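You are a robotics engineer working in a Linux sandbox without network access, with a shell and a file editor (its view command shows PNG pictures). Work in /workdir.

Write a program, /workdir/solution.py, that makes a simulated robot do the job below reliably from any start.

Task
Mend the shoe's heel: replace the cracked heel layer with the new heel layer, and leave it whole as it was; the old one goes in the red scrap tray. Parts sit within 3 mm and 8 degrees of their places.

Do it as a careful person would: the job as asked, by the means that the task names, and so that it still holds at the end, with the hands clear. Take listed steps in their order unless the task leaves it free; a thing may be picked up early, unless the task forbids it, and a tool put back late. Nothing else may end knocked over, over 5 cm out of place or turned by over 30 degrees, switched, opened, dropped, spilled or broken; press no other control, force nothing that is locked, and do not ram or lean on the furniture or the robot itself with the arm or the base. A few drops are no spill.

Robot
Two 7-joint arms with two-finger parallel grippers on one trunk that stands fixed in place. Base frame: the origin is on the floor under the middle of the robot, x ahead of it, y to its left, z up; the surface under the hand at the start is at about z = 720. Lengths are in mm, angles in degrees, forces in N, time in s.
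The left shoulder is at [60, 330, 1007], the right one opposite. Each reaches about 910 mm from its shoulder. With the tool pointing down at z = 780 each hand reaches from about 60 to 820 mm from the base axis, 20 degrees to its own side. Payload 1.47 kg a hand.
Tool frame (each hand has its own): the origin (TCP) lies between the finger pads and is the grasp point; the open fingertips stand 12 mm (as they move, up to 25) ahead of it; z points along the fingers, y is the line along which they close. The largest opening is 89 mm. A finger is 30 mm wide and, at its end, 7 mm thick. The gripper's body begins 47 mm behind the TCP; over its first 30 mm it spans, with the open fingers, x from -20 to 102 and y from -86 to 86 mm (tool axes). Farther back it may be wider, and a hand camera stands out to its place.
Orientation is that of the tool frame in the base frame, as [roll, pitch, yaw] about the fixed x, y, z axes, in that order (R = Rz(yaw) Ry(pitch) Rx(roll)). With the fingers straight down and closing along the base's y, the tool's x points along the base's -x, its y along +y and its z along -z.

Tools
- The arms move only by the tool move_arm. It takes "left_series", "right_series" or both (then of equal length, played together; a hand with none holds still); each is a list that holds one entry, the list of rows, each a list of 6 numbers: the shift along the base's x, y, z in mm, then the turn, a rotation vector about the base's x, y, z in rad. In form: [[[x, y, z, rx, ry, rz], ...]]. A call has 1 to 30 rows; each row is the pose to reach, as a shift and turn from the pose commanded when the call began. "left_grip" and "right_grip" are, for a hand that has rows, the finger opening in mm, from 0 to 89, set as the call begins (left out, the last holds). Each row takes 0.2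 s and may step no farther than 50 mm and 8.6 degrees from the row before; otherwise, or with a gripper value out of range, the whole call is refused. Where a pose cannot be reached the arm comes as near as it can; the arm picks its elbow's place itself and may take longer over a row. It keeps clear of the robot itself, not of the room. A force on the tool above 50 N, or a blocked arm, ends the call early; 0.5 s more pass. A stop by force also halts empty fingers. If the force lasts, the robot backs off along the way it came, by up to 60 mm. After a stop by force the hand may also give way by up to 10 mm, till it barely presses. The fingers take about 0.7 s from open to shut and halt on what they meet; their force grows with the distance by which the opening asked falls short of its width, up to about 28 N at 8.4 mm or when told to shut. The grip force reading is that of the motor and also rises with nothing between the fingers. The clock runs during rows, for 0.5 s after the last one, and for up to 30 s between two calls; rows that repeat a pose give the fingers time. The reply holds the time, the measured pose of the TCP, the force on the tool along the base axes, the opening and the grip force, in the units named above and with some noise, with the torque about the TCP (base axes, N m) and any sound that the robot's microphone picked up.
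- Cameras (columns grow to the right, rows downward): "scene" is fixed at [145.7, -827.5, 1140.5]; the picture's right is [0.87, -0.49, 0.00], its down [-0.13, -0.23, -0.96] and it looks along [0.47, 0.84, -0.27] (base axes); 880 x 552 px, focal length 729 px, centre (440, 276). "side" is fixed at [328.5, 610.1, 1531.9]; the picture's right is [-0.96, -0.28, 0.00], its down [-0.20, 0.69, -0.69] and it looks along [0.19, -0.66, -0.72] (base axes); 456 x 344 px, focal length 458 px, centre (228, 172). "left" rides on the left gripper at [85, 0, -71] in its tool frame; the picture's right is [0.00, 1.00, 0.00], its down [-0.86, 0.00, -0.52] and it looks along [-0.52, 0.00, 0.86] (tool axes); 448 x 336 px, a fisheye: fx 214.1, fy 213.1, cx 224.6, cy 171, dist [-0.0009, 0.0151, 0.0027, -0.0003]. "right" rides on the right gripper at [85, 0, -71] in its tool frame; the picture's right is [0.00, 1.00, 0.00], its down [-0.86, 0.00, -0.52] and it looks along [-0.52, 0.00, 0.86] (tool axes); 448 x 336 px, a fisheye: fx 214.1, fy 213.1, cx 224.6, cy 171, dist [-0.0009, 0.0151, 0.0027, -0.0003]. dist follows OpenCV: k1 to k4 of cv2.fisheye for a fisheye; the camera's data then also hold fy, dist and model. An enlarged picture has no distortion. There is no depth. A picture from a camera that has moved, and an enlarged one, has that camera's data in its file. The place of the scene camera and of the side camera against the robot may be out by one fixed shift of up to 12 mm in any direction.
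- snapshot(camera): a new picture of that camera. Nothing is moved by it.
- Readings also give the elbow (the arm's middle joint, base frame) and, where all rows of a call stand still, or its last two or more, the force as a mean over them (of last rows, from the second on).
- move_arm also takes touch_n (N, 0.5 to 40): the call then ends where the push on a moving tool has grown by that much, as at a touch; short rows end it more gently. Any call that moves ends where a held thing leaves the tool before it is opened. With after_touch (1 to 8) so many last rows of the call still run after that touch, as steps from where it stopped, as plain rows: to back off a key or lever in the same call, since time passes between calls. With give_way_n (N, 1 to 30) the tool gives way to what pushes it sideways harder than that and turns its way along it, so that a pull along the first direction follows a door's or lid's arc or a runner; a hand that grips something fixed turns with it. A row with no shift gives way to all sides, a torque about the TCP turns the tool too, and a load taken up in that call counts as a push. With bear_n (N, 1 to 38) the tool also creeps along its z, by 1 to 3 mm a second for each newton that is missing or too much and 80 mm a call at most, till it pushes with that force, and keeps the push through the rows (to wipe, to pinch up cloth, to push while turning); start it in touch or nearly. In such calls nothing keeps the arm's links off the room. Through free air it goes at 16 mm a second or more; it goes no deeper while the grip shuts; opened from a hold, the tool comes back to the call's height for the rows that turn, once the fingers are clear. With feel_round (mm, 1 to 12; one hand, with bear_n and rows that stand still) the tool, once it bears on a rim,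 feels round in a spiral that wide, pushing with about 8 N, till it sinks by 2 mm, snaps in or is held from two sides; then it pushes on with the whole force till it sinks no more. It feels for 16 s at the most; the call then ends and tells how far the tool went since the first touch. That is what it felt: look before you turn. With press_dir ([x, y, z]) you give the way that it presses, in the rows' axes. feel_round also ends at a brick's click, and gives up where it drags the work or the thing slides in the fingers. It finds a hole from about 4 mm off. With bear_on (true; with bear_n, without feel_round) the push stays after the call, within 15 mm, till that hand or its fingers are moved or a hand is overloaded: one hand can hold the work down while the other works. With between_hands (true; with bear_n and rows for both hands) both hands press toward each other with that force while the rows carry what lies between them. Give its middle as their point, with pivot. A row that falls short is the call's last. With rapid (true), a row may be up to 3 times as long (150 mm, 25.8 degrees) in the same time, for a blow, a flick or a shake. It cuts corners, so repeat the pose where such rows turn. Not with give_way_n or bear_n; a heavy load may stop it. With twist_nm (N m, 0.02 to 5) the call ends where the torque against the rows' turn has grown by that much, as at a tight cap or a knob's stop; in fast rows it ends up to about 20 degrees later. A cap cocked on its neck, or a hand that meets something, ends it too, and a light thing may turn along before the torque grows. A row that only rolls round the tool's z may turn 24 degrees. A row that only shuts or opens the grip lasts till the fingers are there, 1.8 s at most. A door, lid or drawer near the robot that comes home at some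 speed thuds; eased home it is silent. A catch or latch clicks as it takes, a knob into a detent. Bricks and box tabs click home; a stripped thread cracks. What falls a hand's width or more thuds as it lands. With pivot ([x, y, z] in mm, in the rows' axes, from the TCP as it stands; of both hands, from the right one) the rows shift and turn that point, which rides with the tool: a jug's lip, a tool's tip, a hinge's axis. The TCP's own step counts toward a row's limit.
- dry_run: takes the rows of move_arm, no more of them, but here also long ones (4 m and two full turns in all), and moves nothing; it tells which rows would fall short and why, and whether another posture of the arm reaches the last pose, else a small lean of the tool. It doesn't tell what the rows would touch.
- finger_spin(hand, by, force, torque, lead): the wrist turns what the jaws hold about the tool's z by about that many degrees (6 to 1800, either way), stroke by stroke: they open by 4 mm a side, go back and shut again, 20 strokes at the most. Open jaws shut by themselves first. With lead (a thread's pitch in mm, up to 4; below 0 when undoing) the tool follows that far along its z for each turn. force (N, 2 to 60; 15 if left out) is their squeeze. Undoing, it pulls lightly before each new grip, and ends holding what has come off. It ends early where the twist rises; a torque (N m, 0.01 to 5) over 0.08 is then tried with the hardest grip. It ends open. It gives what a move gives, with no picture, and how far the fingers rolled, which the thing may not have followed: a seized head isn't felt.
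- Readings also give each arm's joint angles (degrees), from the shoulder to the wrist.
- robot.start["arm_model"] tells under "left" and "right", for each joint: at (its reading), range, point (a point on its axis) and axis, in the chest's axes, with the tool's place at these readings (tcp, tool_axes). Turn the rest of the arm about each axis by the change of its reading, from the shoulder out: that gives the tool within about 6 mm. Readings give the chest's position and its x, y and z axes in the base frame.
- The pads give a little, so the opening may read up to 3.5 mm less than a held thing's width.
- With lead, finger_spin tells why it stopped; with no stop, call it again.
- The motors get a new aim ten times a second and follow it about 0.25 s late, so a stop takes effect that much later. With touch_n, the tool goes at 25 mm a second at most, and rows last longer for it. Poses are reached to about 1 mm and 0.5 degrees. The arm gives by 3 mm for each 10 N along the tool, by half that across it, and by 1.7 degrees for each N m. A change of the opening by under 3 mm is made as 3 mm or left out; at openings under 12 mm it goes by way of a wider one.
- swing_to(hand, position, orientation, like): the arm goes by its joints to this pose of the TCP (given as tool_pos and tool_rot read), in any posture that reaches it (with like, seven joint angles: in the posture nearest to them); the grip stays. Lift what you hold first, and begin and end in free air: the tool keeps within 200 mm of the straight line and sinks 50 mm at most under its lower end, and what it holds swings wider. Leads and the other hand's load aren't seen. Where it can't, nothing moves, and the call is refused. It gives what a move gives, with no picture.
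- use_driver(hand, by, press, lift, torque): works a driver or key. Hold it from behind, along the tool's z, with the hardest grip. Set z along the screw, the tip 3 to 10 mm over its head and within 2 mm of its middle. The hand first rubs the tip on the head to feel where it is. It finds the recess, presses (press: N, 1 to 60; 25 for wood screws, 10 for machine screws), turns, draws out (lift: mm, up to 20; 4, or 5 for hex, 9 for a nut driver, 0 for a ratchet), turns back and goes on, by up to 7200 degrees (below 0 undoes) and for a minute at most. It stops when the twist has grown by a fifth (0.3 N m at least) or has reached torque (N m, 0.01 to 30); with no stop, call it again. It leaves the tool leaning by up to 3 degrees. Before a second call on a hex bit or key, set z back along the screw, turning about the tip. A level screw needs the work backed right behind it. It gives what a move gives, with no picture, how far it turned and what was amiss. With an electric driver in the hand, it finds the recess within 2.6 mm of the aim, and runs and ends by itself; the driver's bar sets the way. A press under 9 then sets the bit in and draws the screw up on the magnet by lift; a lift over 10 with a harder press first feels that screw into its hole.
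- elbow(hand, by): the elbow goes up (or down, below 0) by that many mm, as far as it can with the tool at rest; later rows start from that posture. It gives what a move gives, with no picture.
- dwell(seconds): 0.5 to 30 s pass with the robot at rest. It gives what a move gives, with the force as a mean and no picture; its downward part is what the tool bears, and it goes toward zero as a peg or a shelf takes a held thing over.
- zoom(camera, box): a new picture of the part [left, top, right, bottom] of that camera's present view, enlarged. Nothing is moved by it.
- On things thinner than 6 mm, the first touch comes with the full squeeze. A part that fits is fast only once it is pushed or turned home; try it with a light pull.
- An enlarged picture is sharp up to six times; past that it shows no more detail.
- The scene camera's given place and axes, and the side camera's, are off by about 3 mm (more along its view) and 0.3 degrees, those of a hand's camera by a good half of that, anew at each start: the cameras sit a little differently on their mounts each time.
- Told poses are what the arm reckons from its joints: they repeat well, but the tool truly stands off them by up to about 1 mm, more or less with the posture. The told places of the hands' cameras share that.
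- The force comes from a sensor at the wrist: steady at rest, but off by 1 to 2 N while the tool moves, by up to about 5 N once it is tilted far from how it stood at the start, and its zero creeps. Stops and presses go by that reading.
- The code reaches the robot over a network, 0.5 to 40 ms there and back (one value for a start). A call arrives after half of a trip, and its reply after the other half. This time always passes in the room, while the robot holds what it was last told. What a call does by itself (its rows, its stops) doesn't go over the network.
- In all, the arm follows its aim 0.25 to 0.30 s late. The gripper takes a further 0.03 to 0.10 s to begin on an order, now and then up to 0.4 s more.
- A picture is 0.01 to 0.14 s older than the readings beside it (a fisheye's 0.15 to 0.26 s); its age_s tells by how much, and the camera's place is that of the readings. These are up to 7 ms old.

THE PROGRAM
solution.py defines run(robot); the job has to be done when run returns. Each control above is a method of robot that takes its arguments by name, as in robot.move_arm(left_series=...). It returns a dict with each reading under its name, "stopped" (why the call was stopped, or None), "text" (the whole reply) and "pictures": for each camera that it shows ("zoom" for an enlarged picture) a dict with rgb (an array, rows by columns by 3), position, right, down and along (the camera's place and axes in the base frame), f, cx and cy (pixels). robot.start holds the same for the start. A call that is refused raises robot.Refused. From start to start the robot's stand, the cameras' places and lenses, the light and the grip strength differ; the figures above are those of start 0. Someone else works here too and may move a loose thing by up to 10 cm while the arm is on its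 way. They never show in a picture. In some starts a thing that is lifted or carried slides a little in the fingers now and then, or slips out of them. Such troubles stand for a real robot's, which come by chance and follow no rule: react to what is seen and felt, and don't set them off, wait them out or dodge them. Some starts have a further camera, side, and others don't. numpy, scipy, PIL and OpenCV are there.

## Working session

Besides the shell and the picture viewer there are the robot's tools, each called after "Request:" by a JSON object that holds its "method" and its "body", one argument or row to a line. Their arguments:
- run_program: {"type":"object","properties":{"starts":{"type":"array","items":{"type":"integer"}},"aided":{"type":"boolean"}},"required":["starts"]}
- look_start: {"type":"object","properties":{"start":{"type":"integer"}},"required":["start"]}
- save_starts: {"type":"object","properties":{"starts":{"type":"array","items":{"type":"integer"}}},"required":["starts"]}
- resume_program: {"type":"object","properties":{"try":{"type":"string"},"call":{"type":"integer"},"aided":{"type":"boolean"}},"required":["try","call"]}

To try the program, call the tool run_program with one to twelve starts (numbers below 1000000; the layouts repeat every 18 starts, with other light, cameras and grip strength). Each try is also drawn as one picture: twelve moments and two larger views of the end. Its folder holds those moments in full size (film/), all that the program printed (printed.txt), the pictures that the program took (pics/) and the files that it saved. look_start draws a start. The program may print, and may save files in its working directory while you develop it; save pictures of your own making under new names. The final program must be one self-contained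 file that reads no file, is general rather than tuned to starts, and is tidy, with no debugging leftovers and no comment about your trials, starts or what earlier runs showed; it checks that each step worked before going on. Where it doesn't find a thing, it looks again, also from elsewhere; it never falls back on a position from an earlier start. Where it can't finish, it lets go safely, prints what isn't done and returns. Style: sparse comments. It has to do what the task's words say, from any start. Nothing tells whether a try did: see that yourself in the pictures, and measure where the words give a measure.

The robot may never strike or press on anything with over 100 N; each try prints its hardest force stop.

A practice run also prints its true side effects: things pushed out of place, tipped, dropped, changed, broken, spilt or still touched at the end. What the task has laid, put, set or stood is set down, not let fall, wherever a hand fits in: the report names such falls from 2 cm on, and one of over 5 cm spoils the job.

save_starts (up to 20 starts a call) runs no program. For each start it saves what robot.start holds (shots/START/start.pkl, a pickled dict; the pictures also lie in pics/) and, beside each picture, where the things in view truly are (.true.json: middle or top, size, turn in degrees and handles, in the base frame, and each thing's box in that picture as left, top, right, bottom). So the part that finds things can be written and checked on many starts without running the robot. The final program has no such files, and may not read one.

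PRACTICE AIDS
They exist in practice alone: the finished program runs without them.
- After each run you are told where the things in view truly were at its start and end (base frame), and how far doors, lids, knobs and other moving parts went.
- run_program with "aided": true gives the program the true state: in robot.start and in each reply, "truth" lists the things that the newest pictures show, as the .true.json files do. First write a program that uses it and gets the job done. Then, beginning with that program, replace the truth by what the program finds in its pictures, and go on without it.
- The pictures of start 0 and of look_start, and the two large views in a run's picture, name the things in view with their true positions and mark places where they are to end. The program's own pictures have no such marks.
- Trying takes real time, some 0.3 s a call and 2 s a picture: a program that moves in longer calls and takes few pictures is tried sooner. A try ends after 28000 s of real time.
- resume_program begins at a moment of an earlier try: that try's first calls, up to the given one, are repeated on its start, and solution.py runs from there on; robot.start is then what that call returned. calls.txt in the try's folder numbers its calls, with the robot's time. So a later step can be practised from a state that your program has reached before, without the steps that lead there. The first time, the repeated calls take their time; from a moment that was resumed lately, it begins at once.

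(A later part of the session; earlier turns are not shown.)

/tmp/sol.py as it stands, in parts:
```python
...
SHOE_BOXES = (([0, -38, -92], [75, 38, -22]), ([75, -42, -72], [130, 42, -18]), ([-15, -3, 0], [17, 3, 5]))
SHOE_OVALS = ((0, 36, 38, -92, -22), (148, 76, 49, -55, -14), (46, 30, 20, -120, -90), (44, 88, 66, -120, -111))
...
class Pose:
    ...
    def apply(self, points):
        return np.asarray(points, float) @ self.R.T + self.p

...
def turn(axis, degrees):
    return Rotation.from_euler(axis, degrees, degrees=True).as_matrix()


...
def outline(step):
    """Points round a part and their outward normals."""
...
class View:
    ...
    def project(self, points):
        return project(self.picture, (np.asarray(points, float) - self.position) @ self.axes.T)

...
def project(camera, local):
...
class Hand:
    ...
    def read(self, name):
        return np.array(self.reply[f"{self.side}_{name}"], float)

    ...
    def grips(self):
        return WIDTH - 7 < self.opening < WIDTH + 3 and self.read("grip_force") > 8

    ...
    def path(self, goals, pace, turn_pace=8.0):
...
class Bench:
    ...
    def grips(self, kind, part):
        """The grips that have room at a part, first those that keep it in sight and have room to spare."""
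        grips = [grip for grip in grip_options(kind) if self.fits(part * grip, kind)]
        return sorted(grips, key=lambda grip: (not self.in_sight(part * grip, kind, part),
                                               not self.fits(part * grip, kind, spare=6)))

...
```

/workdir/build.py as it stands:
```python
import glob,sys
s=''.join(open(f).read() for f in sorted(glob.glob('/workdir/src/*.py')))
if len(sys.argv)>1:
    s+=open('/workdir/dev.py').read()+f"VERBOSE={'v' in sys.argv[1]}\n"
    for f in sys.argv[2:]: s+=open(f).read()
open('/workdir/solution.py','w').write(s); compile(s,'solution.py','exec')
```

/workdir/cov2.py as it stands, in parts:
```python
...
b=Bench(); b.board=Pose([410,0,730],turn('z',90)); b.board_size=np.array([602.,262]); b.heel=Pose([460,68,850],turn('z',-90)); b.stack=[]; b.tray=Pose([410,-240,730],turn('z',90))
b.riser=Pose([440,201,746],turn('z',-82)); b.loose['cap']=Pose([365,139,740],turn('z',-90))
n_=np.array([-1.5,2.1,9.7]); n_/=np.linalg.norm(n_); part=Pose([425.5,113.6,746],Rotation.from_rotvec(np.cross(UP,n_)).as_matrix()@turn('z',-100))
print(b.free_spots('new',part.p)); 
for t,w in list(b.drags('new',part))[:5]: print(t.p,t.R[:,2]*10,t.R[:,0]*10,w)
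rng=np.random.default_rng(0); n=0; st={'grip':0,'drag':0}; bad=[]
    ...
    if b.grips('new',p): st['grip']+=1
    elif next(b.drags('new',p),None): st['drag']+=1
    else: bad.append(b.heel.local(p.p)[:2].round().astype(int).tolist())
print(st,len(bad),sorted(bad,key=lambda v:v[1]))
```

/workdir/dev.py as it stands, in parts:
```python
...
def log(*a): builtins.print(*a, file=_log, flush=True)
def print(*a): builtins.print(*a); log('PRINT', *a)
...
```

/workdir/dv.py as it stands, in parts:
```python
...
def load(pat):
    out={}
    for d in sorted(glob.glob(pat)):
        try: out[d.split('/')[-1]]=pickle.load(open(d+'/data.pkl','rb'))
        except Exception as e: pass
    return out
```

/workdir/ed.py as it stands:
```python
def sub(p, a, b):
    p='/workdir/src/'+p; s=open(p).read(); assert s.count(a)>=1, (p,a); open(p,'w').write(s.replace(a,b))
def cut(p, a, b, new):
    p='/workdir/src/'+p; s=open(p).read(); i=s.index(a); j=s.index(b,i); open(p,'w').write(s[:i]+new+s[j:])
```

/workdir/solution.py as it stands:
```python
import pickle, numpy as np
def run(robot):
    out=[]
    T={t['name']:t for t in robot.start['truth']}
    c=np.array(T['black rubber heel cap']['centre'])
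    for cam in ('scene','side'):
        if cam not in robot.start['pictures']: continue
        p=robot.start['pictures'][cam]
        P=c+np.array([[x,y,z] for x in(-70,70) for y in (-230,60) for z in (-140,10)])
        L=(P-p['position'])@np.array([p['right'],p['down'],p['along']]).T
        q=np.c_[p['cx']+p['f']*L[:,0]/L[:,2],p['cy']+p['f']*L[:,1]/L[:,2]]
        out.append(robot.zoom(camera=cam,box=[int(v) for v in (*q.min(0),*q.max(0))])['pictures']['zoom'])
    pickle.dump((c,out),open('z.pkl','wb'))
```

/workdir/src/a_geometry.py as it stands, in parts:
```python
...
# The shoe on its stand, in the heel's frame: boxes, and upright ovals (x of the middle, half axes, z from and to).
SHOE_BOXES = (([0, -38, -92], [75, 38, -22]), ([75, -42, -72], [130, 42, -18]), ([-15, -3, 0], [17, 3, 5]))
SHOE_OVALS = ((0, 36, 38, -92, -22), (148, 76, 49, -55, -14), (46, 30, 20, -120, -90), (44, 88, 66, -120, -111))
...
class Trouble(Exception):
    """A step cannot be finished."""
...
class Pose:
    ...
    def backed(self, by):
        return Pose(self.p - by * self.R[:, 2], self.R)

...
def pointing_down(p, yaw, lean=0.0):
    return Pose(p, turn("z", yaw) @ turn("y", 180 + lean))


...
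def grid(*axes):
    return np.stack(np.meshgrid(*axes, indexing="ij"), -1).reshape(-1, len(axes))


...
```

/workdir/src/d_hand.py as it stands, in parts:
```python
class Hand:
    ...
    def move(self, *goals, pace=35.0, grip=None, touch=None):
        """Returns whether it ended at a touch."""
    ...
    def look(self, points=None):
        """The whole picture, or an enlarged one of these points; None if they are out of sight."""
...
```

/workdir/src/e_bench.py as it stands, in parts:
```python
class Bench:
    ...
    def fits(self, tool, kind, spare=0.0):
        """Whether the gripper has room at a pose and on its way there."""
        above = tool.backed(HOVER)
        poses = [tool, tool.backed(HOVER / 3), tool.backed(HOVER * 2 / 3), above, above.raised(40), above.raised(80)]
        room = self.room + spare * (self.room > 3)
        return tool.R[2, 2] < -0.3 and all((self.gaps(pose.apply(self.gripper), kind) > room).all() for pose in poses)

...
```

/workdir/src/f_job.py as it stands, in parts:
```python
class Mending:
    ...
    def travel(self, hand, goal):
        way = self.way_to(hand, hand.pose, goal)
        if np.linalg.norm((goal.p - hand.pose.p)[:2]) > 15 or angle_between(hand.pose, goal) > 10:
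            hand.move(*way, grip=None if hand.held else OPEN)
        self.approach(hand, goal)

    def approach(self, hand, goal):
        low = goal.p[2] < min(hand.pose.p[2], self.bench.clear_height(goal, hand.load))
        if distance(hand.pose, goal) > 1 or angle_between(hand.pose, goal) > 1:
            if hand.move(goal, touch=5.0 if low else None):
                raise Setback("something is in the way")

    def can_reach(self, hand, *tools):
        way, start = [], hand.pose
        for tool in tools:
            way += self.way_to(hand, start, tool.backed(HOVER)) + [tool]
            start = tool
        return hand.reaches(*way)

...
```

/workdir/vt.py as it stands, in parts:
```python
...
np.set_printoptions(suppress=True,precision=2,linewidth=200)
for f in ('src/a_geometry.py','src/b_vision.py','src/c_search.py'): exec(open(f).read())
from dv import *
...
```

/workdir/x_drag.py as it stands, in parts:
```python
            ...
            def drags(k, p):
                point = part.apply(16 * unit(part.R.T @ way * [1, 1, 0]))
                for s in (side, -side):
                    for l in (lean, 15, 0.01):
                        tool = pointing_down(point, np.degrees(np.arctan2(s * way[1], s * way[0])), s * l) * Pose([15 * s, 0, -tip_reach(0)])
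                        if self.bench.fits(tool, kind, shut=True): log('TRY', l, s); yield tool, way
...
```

```bash
cd /workdir; cat > ov.py <<'EOF'
import sys,pickle,glob; sys.path.insert(0,'/tmp')
from sol import *
ims=[]
for f in sorted(glob.glob('runs/039_*/z.pkl')):
    c,out=pickle.load(open(f,'rb')); heel=Pose(c-[0,0,14],turn('z',-90))
    for p in out:
        im=p['rgb'][:,:,::-1].copy(); im=(255*(im/255.)**0.6).astype(np.uint8); A=np.array([p['right'],p['down'],p['along']])
        k=600/im.shape[0]; im=cv2.resize(im,None,fx=k,fy=k)
        def dr(P,col):
            q=project(p,(heel.apply(P)-p['position'])@A.T)*k; cv2.polylines(im,[q.round().astype(np.int32)],True,col,1,cv2.LINE_AA)
        t=np.linspace(0,6.284,50)
        for x,a,b,lo,hi in SHOE_OVALS:
            for z in (lo,hi): dr(np.c_[x+a*np.cos(t),b*np.sin(t),0*t+z],(0,255,255))
        dr(outline(3.0)[0][:31]+[0,0,19],(255,0,255))
        ims.append(im); print(f,p['position'],im.shape)
W=max(i.shape[1] for i in ims); ims=[np.pad(i,((0,600-i.shape[0]),(0,W-i.shape[1]),(0,0))) for i in ims]
if len(ims)%2: ims.append(0*ims[0])
cv2.imwrite('m.png',np.hstack([np.vstack(ims[i:i+2]) for i in range(0,len(ims),2)]))
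EOF
python3 ov.py
```

```text
runs/039_start0/z.pkl [ 145.7 -827.5 1140.5] (600, 957, 3)
runs/039_start0/z.pkl [ 328.5  610.1 1531.9] (600, 795, 3)
runs/039_start68/z.pkl [  69.  1064.8 1355. ] (600, 957, 3)
runs/039_start68/z.pkl [ 234.3 -729.  1466.5] (600, 795, 3)
runs/039_start83/z.pkl [ 266.4  820.5 1077.8] (600, 957, 3)
runs/039_start83/z.pkl [  207.9 -1077.8  1581.5] (600, 795, 3)
```

View /workdir/m.png

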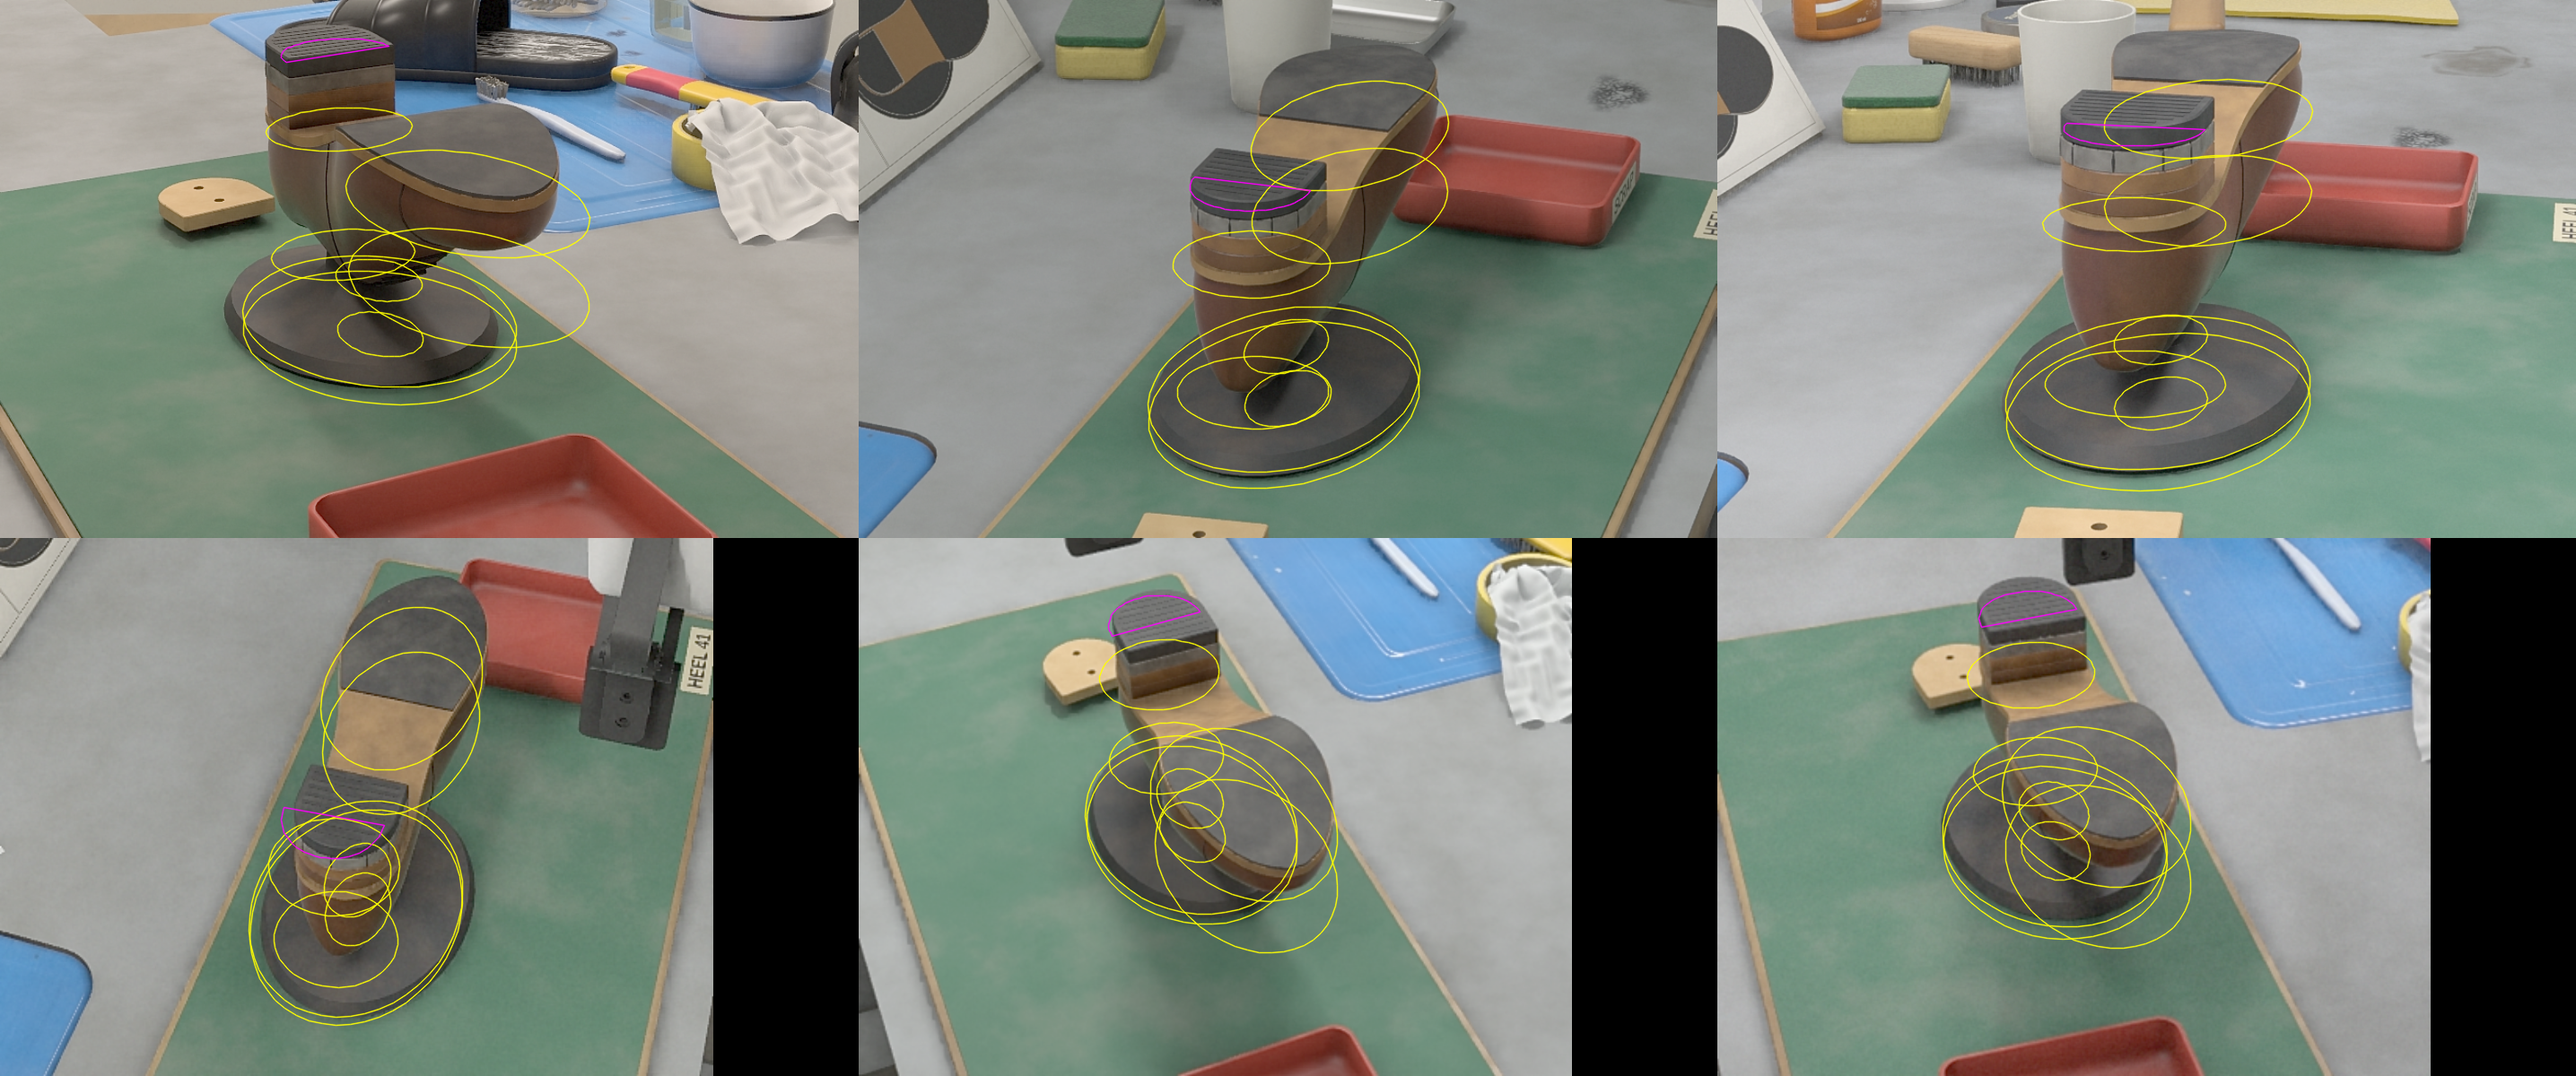

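```bash
cd /workdir; cat > x_side.py <<'EOF'
def _rc(self):
    b = self.bench; out = []
    for hand, off, yaw in ((self.hands[0], [-20, 150, 0], -90), (self.hands[0], [-140, -10, 0], 0), (self.hands[0], [-140, -90, 0], 0), (self.hands[1], [-140, -10, 0], 0), (self.hands[1], [-140, -90, 0], 0)):
        for lean in (-40, -25):
            tool = pointing_down((b.heel.p + off) * [1, 1, 0] + [0, 0, 800], yaw, lean)
            ok = b.fits(tool, 'x', 4) and self.can_reach(self.use(hand), tool); log('SIDE', hand.side, off, lean, ok, tool.apply(EYE))
            if ok:
                self.travel(hand, tool.backed(HOVER)); self.approach(hand, tool)
                v = hand.look(b.heel.apply(grid([-50, 130], [-45, 45], [-120, 10]))); out.append((v.picture, v.position)); hand.move(tool.backed(HOVER)); break
    pickle.dump((b.heel.p, out), open('z.pkl', 'wb'))
    raise Trouble('test over')
Mending.remove_cap = _rc
EOF
python3 build.py q x_side.py
```

```text
(no output)
```

Request:
{"method": "run_program", "body": {
  "starts": [0],
  "aided": true
}}

```text
start 0: the program ran to its end; ended at 78 s after 50 calls; force stops 0; side effects: none; picture: runs/040_start0/film.png
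truly, at the start (base frame, mm): new heel layer middle [490.0, 201.0, 741.0], turned -82.0 degrees; black rubber heel cap middle [510.0, 68.0, 864.0], turned -90.0 degrees; cracked heel layer middle [510.0, 68.0, 854.0], turned -90.0 degrees; heel scrap top [460.0, -240.0, 734.0], turned -90.0 degrees; brown shoe on its stand middle [510.0, -20.0, 797.0], turned -90.0 degrees; red scrap tray middle [460.0, -240.0, 744.0], turned -90.0 degrees; green work board middle [460.0, 0.0, 728.0], turned -90.0 degrees
truly, at the end (base frame, mm): new heel layer middle [490.0, 201.0, 741.0], turned -82.0 degrees; black rubber heel cap middle [510.0, 68.0, 864.0], turned -90.0 degrees; cracked heel layer middle [510.0, 68.0, 854.0], turned -90.0 degrees; heel scrap top [460.0, -240.0, 734.0], turned -90.0 degrees; red scrap tray middle [460.0, -240.0, 744.0], turned -90.0 degrees; cream brush cup middle [660.0, -370.0, 768.0], turned -90.0 degrees; brown shoe on its stand middle [510.0, -20.0, 797.0], turned -90.0 degrees
Stopped: test over. Not done: take the cap off; put the cracked layer in the scrap tray; fit the new layer; press the cap home.
```

```bash
cd /workdir; grep "SIDE\|Error\|PRINT" runs/040_start0/log.txt; cat > ov.py <<'EOF'
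import sys,pickle,glob; sys.path.insert(0,'/tmp')
from sol import *
ims=[]
c,out=pickle.load(open('runs/040_start0/z.pkl','rb')); heel=Pose(c,turn('z',-90))
for p,pos in out:
        im=p['rgb'][:,:,::-1].copy(); im=(255*(im/255.)**0.6).astype(np.uint8); A=np.array([p['right'],p['down'],p['along']])
        k=700/im.shape[0]; im=cv2.resize(im,None,fx=k,fy=k)
        def dr(P,col):
            q=project(p,(heel.apply(P)-pos)@A.T)*k; cv2.polylines(im,[q.round().astype(np.int32)],True,col,1,cv2.LINE_AA)
        t=np.linspace(0,6.284,50)
        for x,a,b,lo,hi in SHOE_OVALS:
            for z in (lo,hi): dr(np.c_[x+a*np.cos(t),b*np.sin(t),0*t+z],(0,255,255))
        for lo,hi in SHOE_BOXES[:-1]:
            dr([[lo[0],lo[1],lo[2]],[hi[0],lo[1],lo[2]],[hi[0],lo[1],hi[2]],[lo[0],lo[1],hi[2]]],(255,255,0))
        dr(outline(3.0)[0][:31]+[0,0,19],(255,0,255))
        ims.append(im); print(pos,im.shape)
cv2.imwrite('m.png',np.hstack(ims[:3]))
EOF
python3 ov.py
```

```text
SIDE left [-20, 150, 0] -40 True [490.9 328.1 799.8]
SIDE left [-140, -10, 0] -40 False [260.2  57.4 799.8]
SIDE left [-140, -10, 0] -25 False [263.9  57.4 828.4]
SIDE left [-140, -90, 0] -40 False [260.2 -22.6 799.8]
SIDE left [-140, -90, 0] -25 False [263.9 -22.6 828.4]
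SIDE right [-140, -10, 0] -40 True [260.2  57.4 799.8]
SIDE right [-140, -90, 0] -40 True [260.2 -22.6 799.8]
PRINT Stopped: test over. Not done: take the cap off; put the cracked layer in the scrap tray; fit the new layer; press the cap home.
[492.5458333  326.10821115 799.14367925] (700, 700, 3)
[259.70806069  58.20629186 800.97921201] (700, 700, 3)
[260.19897138 -22.30748721 800.97384504] (700, 700, 3)
```

View /workdir/m.png

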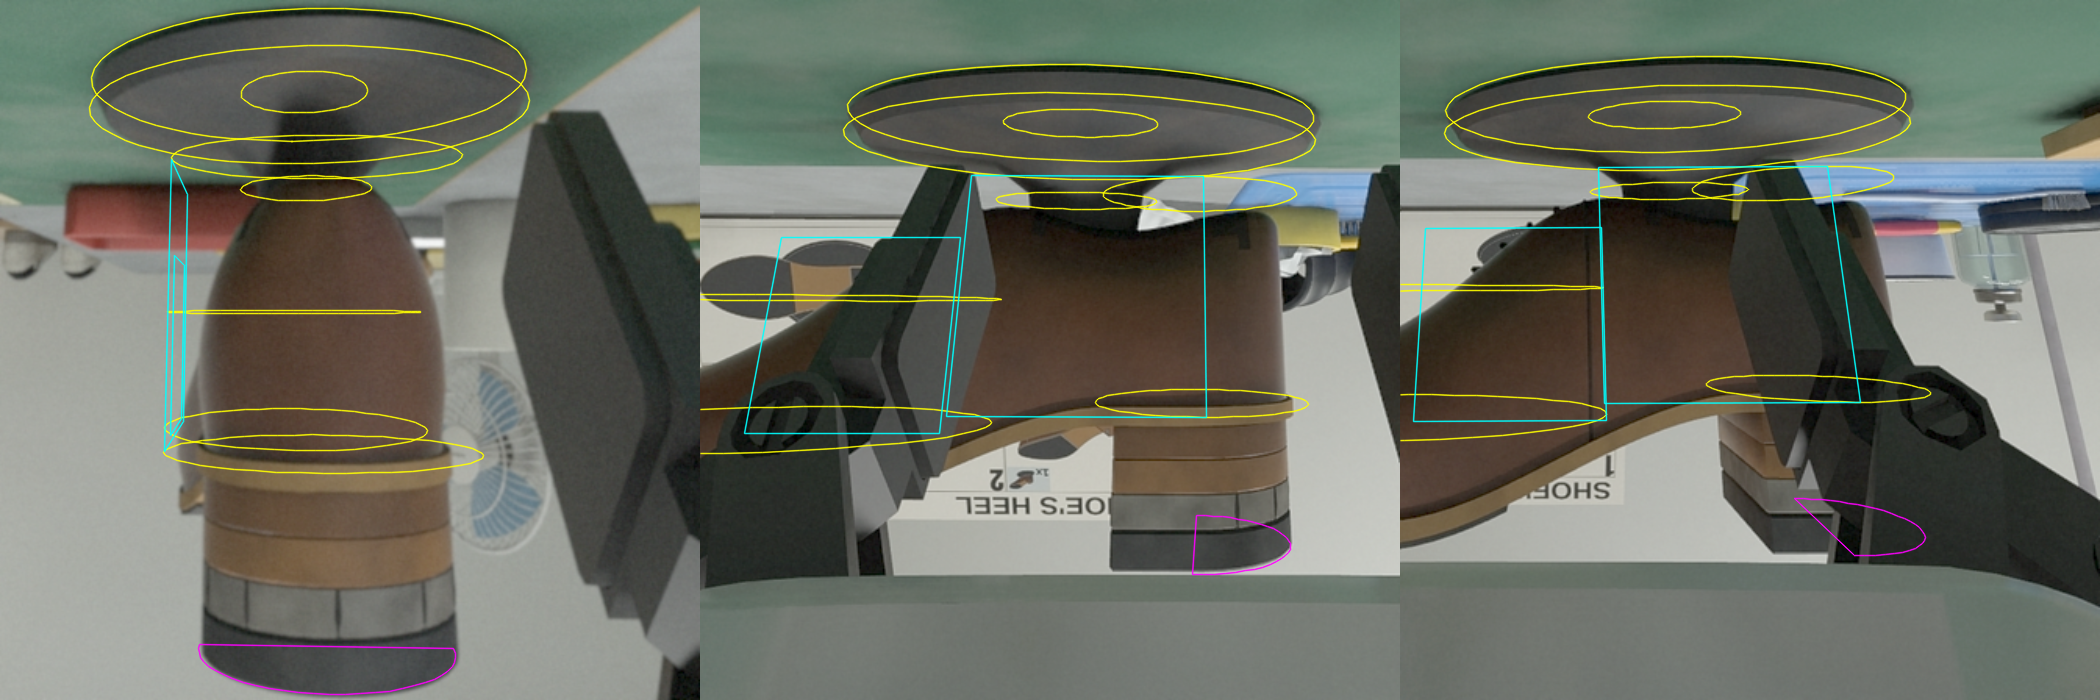

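```bash
cd /workdir; cat > /tmp/e.py <<'EOF'
import sys; sys.path.insert(0,'/workdir')
from ed import *
cut('a_geometry.py','SHOE_BOXES = ','RISER = ','''SHOE_BOXES = (([0, -33, -66], [75, 33, -22]), ([0, -25, -87], [90, 25, -66]), ([75, -42, -66], [130, 42, -18]),
              ([-15, -3, 0], [17, 3, 5]))
SHOE_OVALS = ((0, 32, 32, -66, -22), (0, 29, 24, -87, -66), (148, 76, 49, -55, -14), (46, 30, 20, -120, -87),
              (44, 88, 66, -120, -111))
''')
s=open('/workdir/cov2.py').read()
s=s.replace("for t,w in list(b.drags('new',part))[:5]: print(t.p,t.R[:,2]*10,t.R[:,0]*10,w)","for g in b.grips('new',part)[:5]: print((part*g).p,(part*g).tilt)")
s=s.replace("    elif next(b.drags('new',p),None): st['drag']+=1\n","").replace("b.loose['cap']=Pose([365,139,740]","b.loose['cap']=Pose([365,239,740]")
open('/workdir/cov2.py','w').write(s)
EOF
python3 /tmp/e.py; python3 build.py; cp solution.py /tmp/sol.py; python3 cov2.py > /tmp/c1 & sleep 2;  cat bak/src_makeroom/*.py > /tmp/v2/sol.py; sed "s#'/tmp'#'/tmp/v2'#" cov2.py > /tmp/cov3.py; python3 /tmp/cov3.py | tail -1; wait; cat /tmp/c1
```

```text
{'grip': 119, 'drag': 0} 31 [[212, -63], [160, -57], [-10, -48], [104, -44], [160, -42], [204, -36], [-23, -36], [101, -34], [197, -33], [178, -32], [182, -28], [-2, -27], [170, -26], [196, -25], [185, -23], [-32, -23], [151, -22], [187, -21], [-43, -19], [-26, -13], [-45, -7], [139, -7], [164, -5], [212, -5], [-41, -4], [188, 3], [176, 6], [-41, 7], [-56, 72], [-58, 87], [-80, 108]]
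[array([380., 144., 730.]), array([484., 248., 730.]), array([340., 120., 730.]), array([324.,  72., 730.]), array([324.,  24., 730.])]
[417.1 118.5 763.9] 122.77047328275631
[412.9 118.9 761.7] 112.97651304548279
[425.7 132.  760.9] 113.15073515243809
[416.7 119.  766.1] 122.77047328275631
[412.6 119.4 763.9] 112.97651304548279
{'grip': 125, 'drag': 0} 25 [[212, -63], [160, -57], [160, -42], [204, -36], [-23, -36], [101, -34], [197, -33], [178, -32], [182, -28], [-2, -27], [170, -26], [196, -25], [185, -23], [151, -22], [187, -21], [-26, -13], [139, -7], [164, -5], [212, -5], [-41, -4], [188, 3], [176, 6], [-56, 72], [-58, 87], [-80, 108]]
```

```bash
cd /workdir; python3 build.py q x_drop.py
```

```text
(no output)
```

Request:
{"method": "run_program", "body": {
  "starts": [83,86,87,88,89,90,91,92],
  "aided": true
}}

```text
start 83: the program ran to its end; ended at 413 s after 287 calls; force stops 0; side effects: none; picture: runs/041_start83/film.png
truly, at the start (base frame, mm): new heel layer middle [440.0, 201.0, 741.0], turned -82.0 degrees; black rubber heel cap middle [460.0, 68.0, 864.0], turned -90.0 degrees; cracked heel layer middle [460.0, 68.0, 854.0], turned -90.0 degrees; heel scrap top [410.0, -240.0, 734.0], turned -90.0 degrees; brown shoe on its stand middle [460.0, -19.0, 797.0], turned -90.0 degrees; red scrap tray middle [410.0, -240.0, 744.0], turned -90.0 degrees; green work board middle [410.0, 0.0, 728.0], turned -90.0 degrees; cream brush cup middle [610.0, -370.0, 768.0], turned -90.0 degrees
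truly, at the end (base frame, mm): new heel layer middle [460.0, 68.0, 854.0], turned -90.0 degrees; black rubber heel cap middle [460.0, 68.0, 864.0], turned -90.0 degrees; cracked heel layer middle [410.0, -243.0, 738.0], turned -150.0 degrees; heel scrap top [410.0, -240.0, 734.0], turned -90.0 degrees; red scrap tray middle [410.0, -240.0, 744.0], turned -90.0 degrees; cream brush cup middle [610.0, -370.0, 768.0], turned -90.0 degrees; brown shoe on its stand middle [460.0, -20.0, 797.0], turned -90.0 degrees; steel dish for used swabs middle [600.0, -500.0, 729.0], turned -2.0 degrees
Setback: injected drop.
Setback: injected drop.
Setback: injected drop.
Setback: it is not where it was.
The heel is mended.

start 86: the program ran to its end; ended at 1386 s after 1626 calls; force stops 0; side effects: none; picture: runs/041_start86/film.png
truly, at the start (base frame, mm): new heel layer middle [440.0, 201.0, 741.0], turned -82.0 degrees; black rubber heel cap middle [460.0, 68.0, 864.0], turned -90.0 degrees; cracked heel layer middle [460.0, 68.0, 854.0], turned -90.0 degrees; heel scrap top [410.0, -240.0, 734.0], turned -90.0 degrees; brown shoe on its stand middle [460.0, -20.0, 797.0], turned -90.0 degrees; red scrap tray middle [410.0, -240.0, 744.0], turned -90.0 degrees; green work board middle [410.0, 0.0, 728.0], turned -90.0 degrees
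truly, at the end (base frame, mm): new heel layer middle [460.0, 68.0, 854.0], turned -90.0 degrees; black rubber heel cap middle [461.0, 35.0, 860.0], turned -90.0 degrees; cracked heel layer middle [412.0, -243.0, 738.0], turned 90.0 degrees; heel scrap top [410.0, -240.0, 734.0], turned -90.0 degrees; red scrap tray middle [410.0, -240.0, 744.0], turned -90.0 degrees; cream brush cup middle [610.0, -370.0, 768.0], turned -90.0 degrees; brown shoe on its stand middle [460.0, -20.0, 797.0], turned -90.0 degrees; steel dish for used swabs middle [600.0, -500.0, 729.0], turned -2.0 degrees
Setback: injected drop.
Setback: injected drop.
Setback: it is not where it was.
Setback: it is not where it was.
Setback: it is not where it was.
Setback: no hand could get at the heel cap.
Setback: it is not where it was.
Setback: it is not where it was.
Setback: it is not where it was.
Setback: it is not where it was.
Setback: it is not where it was.
Setback: it is not where it was.
Setback: it is not where it was.
Stopped: the step kept going wrong. Not done: press the cap home.

start 87: the program ran to its end; ended at 413 s after 279 calls; force stops 0; side effects: none; picture: runs/041_start87/film.png
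truly, at the start (base frame, mm): new heel layer middle [440.0, 201.0, 741.0], turned -82.0 degrees; black rubber heel cap middle [460.0, 68.0, 864.0], turned -90.0 degrees; cracked heel layer middle [460.0, 68.0, 854.0], turned -90.0 degrees; heel scrap top [410.0, -240.0, 734.0], turned -90.0 degrees; brown shoe on its stand middle [460.0, -20.0, 797.0], turned -90.0 degrees; green work board middle [410.0, 0.0, 728.0], turned -90.0 degrees; red scrap tray middle [410.0, -240.0, 744.0], turned -90.0 degrees
truly, at the end (base frame, mm): new heel layer middle [461.0, 68.0, 854.0], turned -90.0 degrees; black rubber heel cap middle [460.0, 68.0, 864.0], turned -90.0 degrees; cracked heel layer middle [410.0, -242.0, 738.0], turned 90.0 degrees; heel scrap top [410.0, -240.0, 734.0], turned -90.0 degrees; red scrap tray middle [410.0, -240.0, 744.0], turned -90.0 degrees; cream brush cup middle [610.0, -370.0, 768.0], turned -90.0 degrees; brown shoe on its stand middle [460.0, -20.0, 797.0], turned -90.0 degrees; steel dish for used swabs middle [600.0, -500.0, 729.0], turned -2.0 degrees
Setback: injected drop.
Setback: injected drop.
Setback: it is not where it was.
Setback: injected drop.
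The heel is mended.

start 88: the program ran to its end; ended at 361 s after 274 calls; force stops 0; side effects: none; picture: runs/041_start88/film.png
truly, at the start (base frame, mm): new heel layer middle [440.0, 201.0, 741.0], turned -82.0 degrees; black rubber heel cap middle [460.0, 68.0, 864.0], turned -90.0 degrees; cracked heel layer middle [460.0, 68.0, 854.0], turned -90.0 degrees; heel scrap top [410.0, -240.0, 734.0], turned -90.0 degrees; brown shoe on its stand middle [460.0, -20.0, 797.0], turned -90.0 degrees; red scrap tray middle [410.0, -240.0, 744.0], turned -90.0 degrees; green work board middle [410.0, 0.0, 728.0], turned -90.0 degrees; cream brush cup middle [610.0, -370.0, 768.0], turned -90.0 degrees
truly, at the end (base frame, mm): new heel layer middle [461.0, 68.0, 854.0], turned -90.0 degrees; black rubber heel cap middle [460.0, 68.0, 864.0], turned -90.0 degrees; cracked heel layer middle [414.0, -243.0, 738.0], turned -75.0 degrees; heel scrap top [410.0, -240.0, 734.0], turned -90.0 degrees; red scrap tray middle [410.0, -240.0, 744.0], turned -90.0 degrees; cream brush cup middle [610.0, -370.0, 768.0], turned -90.0 degrees; brown shoe on its stand middle [460.0, -20.0, 797.0], turned -90.0 degrees; steel dish for used swabs middle [600.0, -500.0, 729.0], turned -2.0 degrees
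Setback: injected drop.
Setback: injected drop.
Setback: injected drop.
The heel is mended.

start 89: the program ran to its end; ended at 957 s after 747 calls; force stops 0; side effects: heel old was dropped, not set down; cracked heel layer was let fall 15 cm into its place; picture: runs/041_start89/film.png
truly, at the start (base frame, mm): new heel layer middle [440.0, 201.0, 741.0], turned -82.0 degrees; black rubber heel cap middle [460.0, 68.0, 864.0], turned -90.0 degrees; cracked heel layer middle [460.0, 68.0, 854.0], turned -90.0 degrees; heel scrap top [410.0, -240.0, 734.0], turned -90.0 degrees; brown shoe on its stand middle [460.0, -20.0, 797.0], turned -90.0 degrees; red scrap tray middle [410.0, -240.0, 744.0], turned -90.0 degrees; green work board middle [410.0, 0.0, 728.0], turned -90.0 degrees
truly, at the end (base frame, mm): new heel layer middle [462.0, 67.0, 854.0], turned -93.0 degrees; black rubber heel cap middle [462.0, 67.0, 864.0], turned -93.0 degrees; cracked heel layer middle [384.0, -219.0, 738.0], turned -107.0 degrees; heel scrap top [410.0, -240.0, 734.0], turned -90.0 degrees; red scrap tray middle [410.0, -240.0, 744.0], turned -90.0 degrees; cream brush cup middle [610.0, -370.0, 768.0], turned -90.0 degrees; brown shoe on its stand middle [461.0, -20.0, 797.0], turned -91.0 degrees; steel dish for used swabs middle [600.0, -500.0, 729.0], turned -2.0 degrees
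Setback: injected drop.
Setback: it slipped out of the fingers.
Setback: it slipped out of the fingers.
Setback: injected drop.
Setback: it does not go over the pegs.
Setback: it does not go over the pegs.
Setback: it does not go over the pegs.
Setback: it slipped out of the fingers.
The heel is mended.

start 90: the program ran to its end; ended at 330 s after 230 calls; force stops 0; side effects: none; picture: runs/041_start90/film.png
truly, at the start (base frame, mm): new heel layer middle [490.0, 201.0, 741.0], turned -82.0 degrees; black rubber heel cap middle [510.0, 68.0, 864.0], turned -90.0 degrees; cracked heel layer middle [510.0, 68.0, 854.0], turned -90.0 degrees; heel scrap top [460.0, -240.0, 734.0], turned -90.0 degrees; brown shoe on its stand middle [510.0, -20.0, 797.0], turned -90.0 degrees; red scrap tray middle [460.0, -240.0, 744.0], turned -90.0 degrees; green work board middle [460.0, 0.0, 728.0], turned -90.0 degrees
truly, at the end (base frame, mm): new heel layer middle [511.0, 68.0, 854.0], turned -90.0 degrees; black rubber heel cap middle [510.0, 68.0, 864.0], turned -90.0 degrees; cracked heel layer middle [463.0, -243.0, 738.0], turned -75.0 degrees; heel scrap top [460.0, -240.0, 734.0], turned -90.0 degrees; red scrap tray middle [460.0, -240.0, 744.0], turned -90.0 degrees; cream brush cup middle [660.0, -370.0, 768.0], turned -90.0 degrees; brown shoe on its stand middle [510.0, -20.0, 797.0], turned -90.0 degrees
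Setback: injected drop.
Setback: injected drop.
Setback: injected drop.
The heel is mended.

start 91: the program ran to its end; ended at 328 s after 234 calls; force stops 0; side effects: none; picture: runs/041_start91/film.png
truly, at the start (base frame, mm): new heel layer middle [490.0, 251.0, 741.0], turned -82.0 degrees; black rubber heel cap middle [510.0, 118.0, 864.0], turned -90.0 degrees; cracked heel layer middle [510.0, 118.0, 854.0], turned -90.0 degrees; heel scrap top [460.0, -190.0, 734.0], turned -90.0 degrees; brown shoe on its stand middle [510.0, 30.0, 797.0], turned -90.0 degrees; red scrap tray middle [460.0, -190.0, 744.0], turned -90.0 degrees; green work board middle [460.0, 50.0, 728.0], turned -90.0 degrees
truly, at the end (base frame, mm): new heel layer middle [510.0, 117.0, 854.0], turned -90.0 degrees; black rubber heel cap middle [510.0, 118.0, 864.0], turned -90.0 degrees; cracked heel layer middle [461.0, -192.0, 738.0], turned -75.0 degrees; heel scrap top [460.0, -190.0, 734.0], turned -90.0 degrees; red scrap tray middle [460.0, -190.0, 744.0], turned -90.0 degrees; cream brush cup middle [660.0, -320.0, 768.0], turned -90.0 degrees; brown shoe on its stand middle [510.0, 30.0, 797.0], turned -90.0 degrees; steel dish for used swabs middle [650.0, -450.0, 729.0], turned -2.0 degrees; green work board middle [460.0, 50.0, 728.0], turned -90.0 degrees
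Setback: injected drop.
Setback: injected drop.
Setback: injected drop.
The heel is mended.

start 92: the program ran to its end; ended at 348 s after 239 calls; force stops 0; side effects: none; picture: runs/041_start92/film.png
truly, at the start (base frame, mm): new heel layer middle [440.0, 201.0, 741.0], turned -82.0 degrees; black rubber heel cap middle [460.0, 68.0, 864.0], turned -90.0 degrees; cracked heel layer middle [460.0, 68.0, 854.0], turned -90.0 degrees; heel scrap top [410.0, -240.0, 734.0], turned -90.0 degrees; brown shoe on its stand middle [460.0, -20.0, 797.0], turned -90.0 degrees; red scrap tray middle [410.0, -240.0, 744.0], turned -90.0 degrees; green work board middle [410.0, 0.0, 728.0], turned -90.0 degrees; cream brush cup middle [610.0, -370.0, 768.0], turned -90.0 degrees
truly, at the end (base frame, mm): new heel layer middle [460.0, 67.0, 854.0], turned -90.0 degrees; black rubber heel cap middle [460.0, 68.0, 864.0], turned -90.0 degrees; cracked heel layer middle [412.0, -242.0, 738.0], turned -150.0 degrees; heel scrap top [410.0, -240.0, 734.0], turned -90.0 degrees; red scrap tray middle [410.0, -240.0, 744.0], turned -90.0 degrees; cream brush cup middle [610.0, -370.0, 768.0], turned -90.0 degrees; brown shoe on its stand middle [460.0, -20.0, 797.0], turned -90.0 degrees; steel dish for used swabs middle [600.0, -500.0, 729.0], turned -2.0 degrees
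Setback: injected drop.
Setback: injected drop.
Setback: injected drop.
The heel is mended.
```

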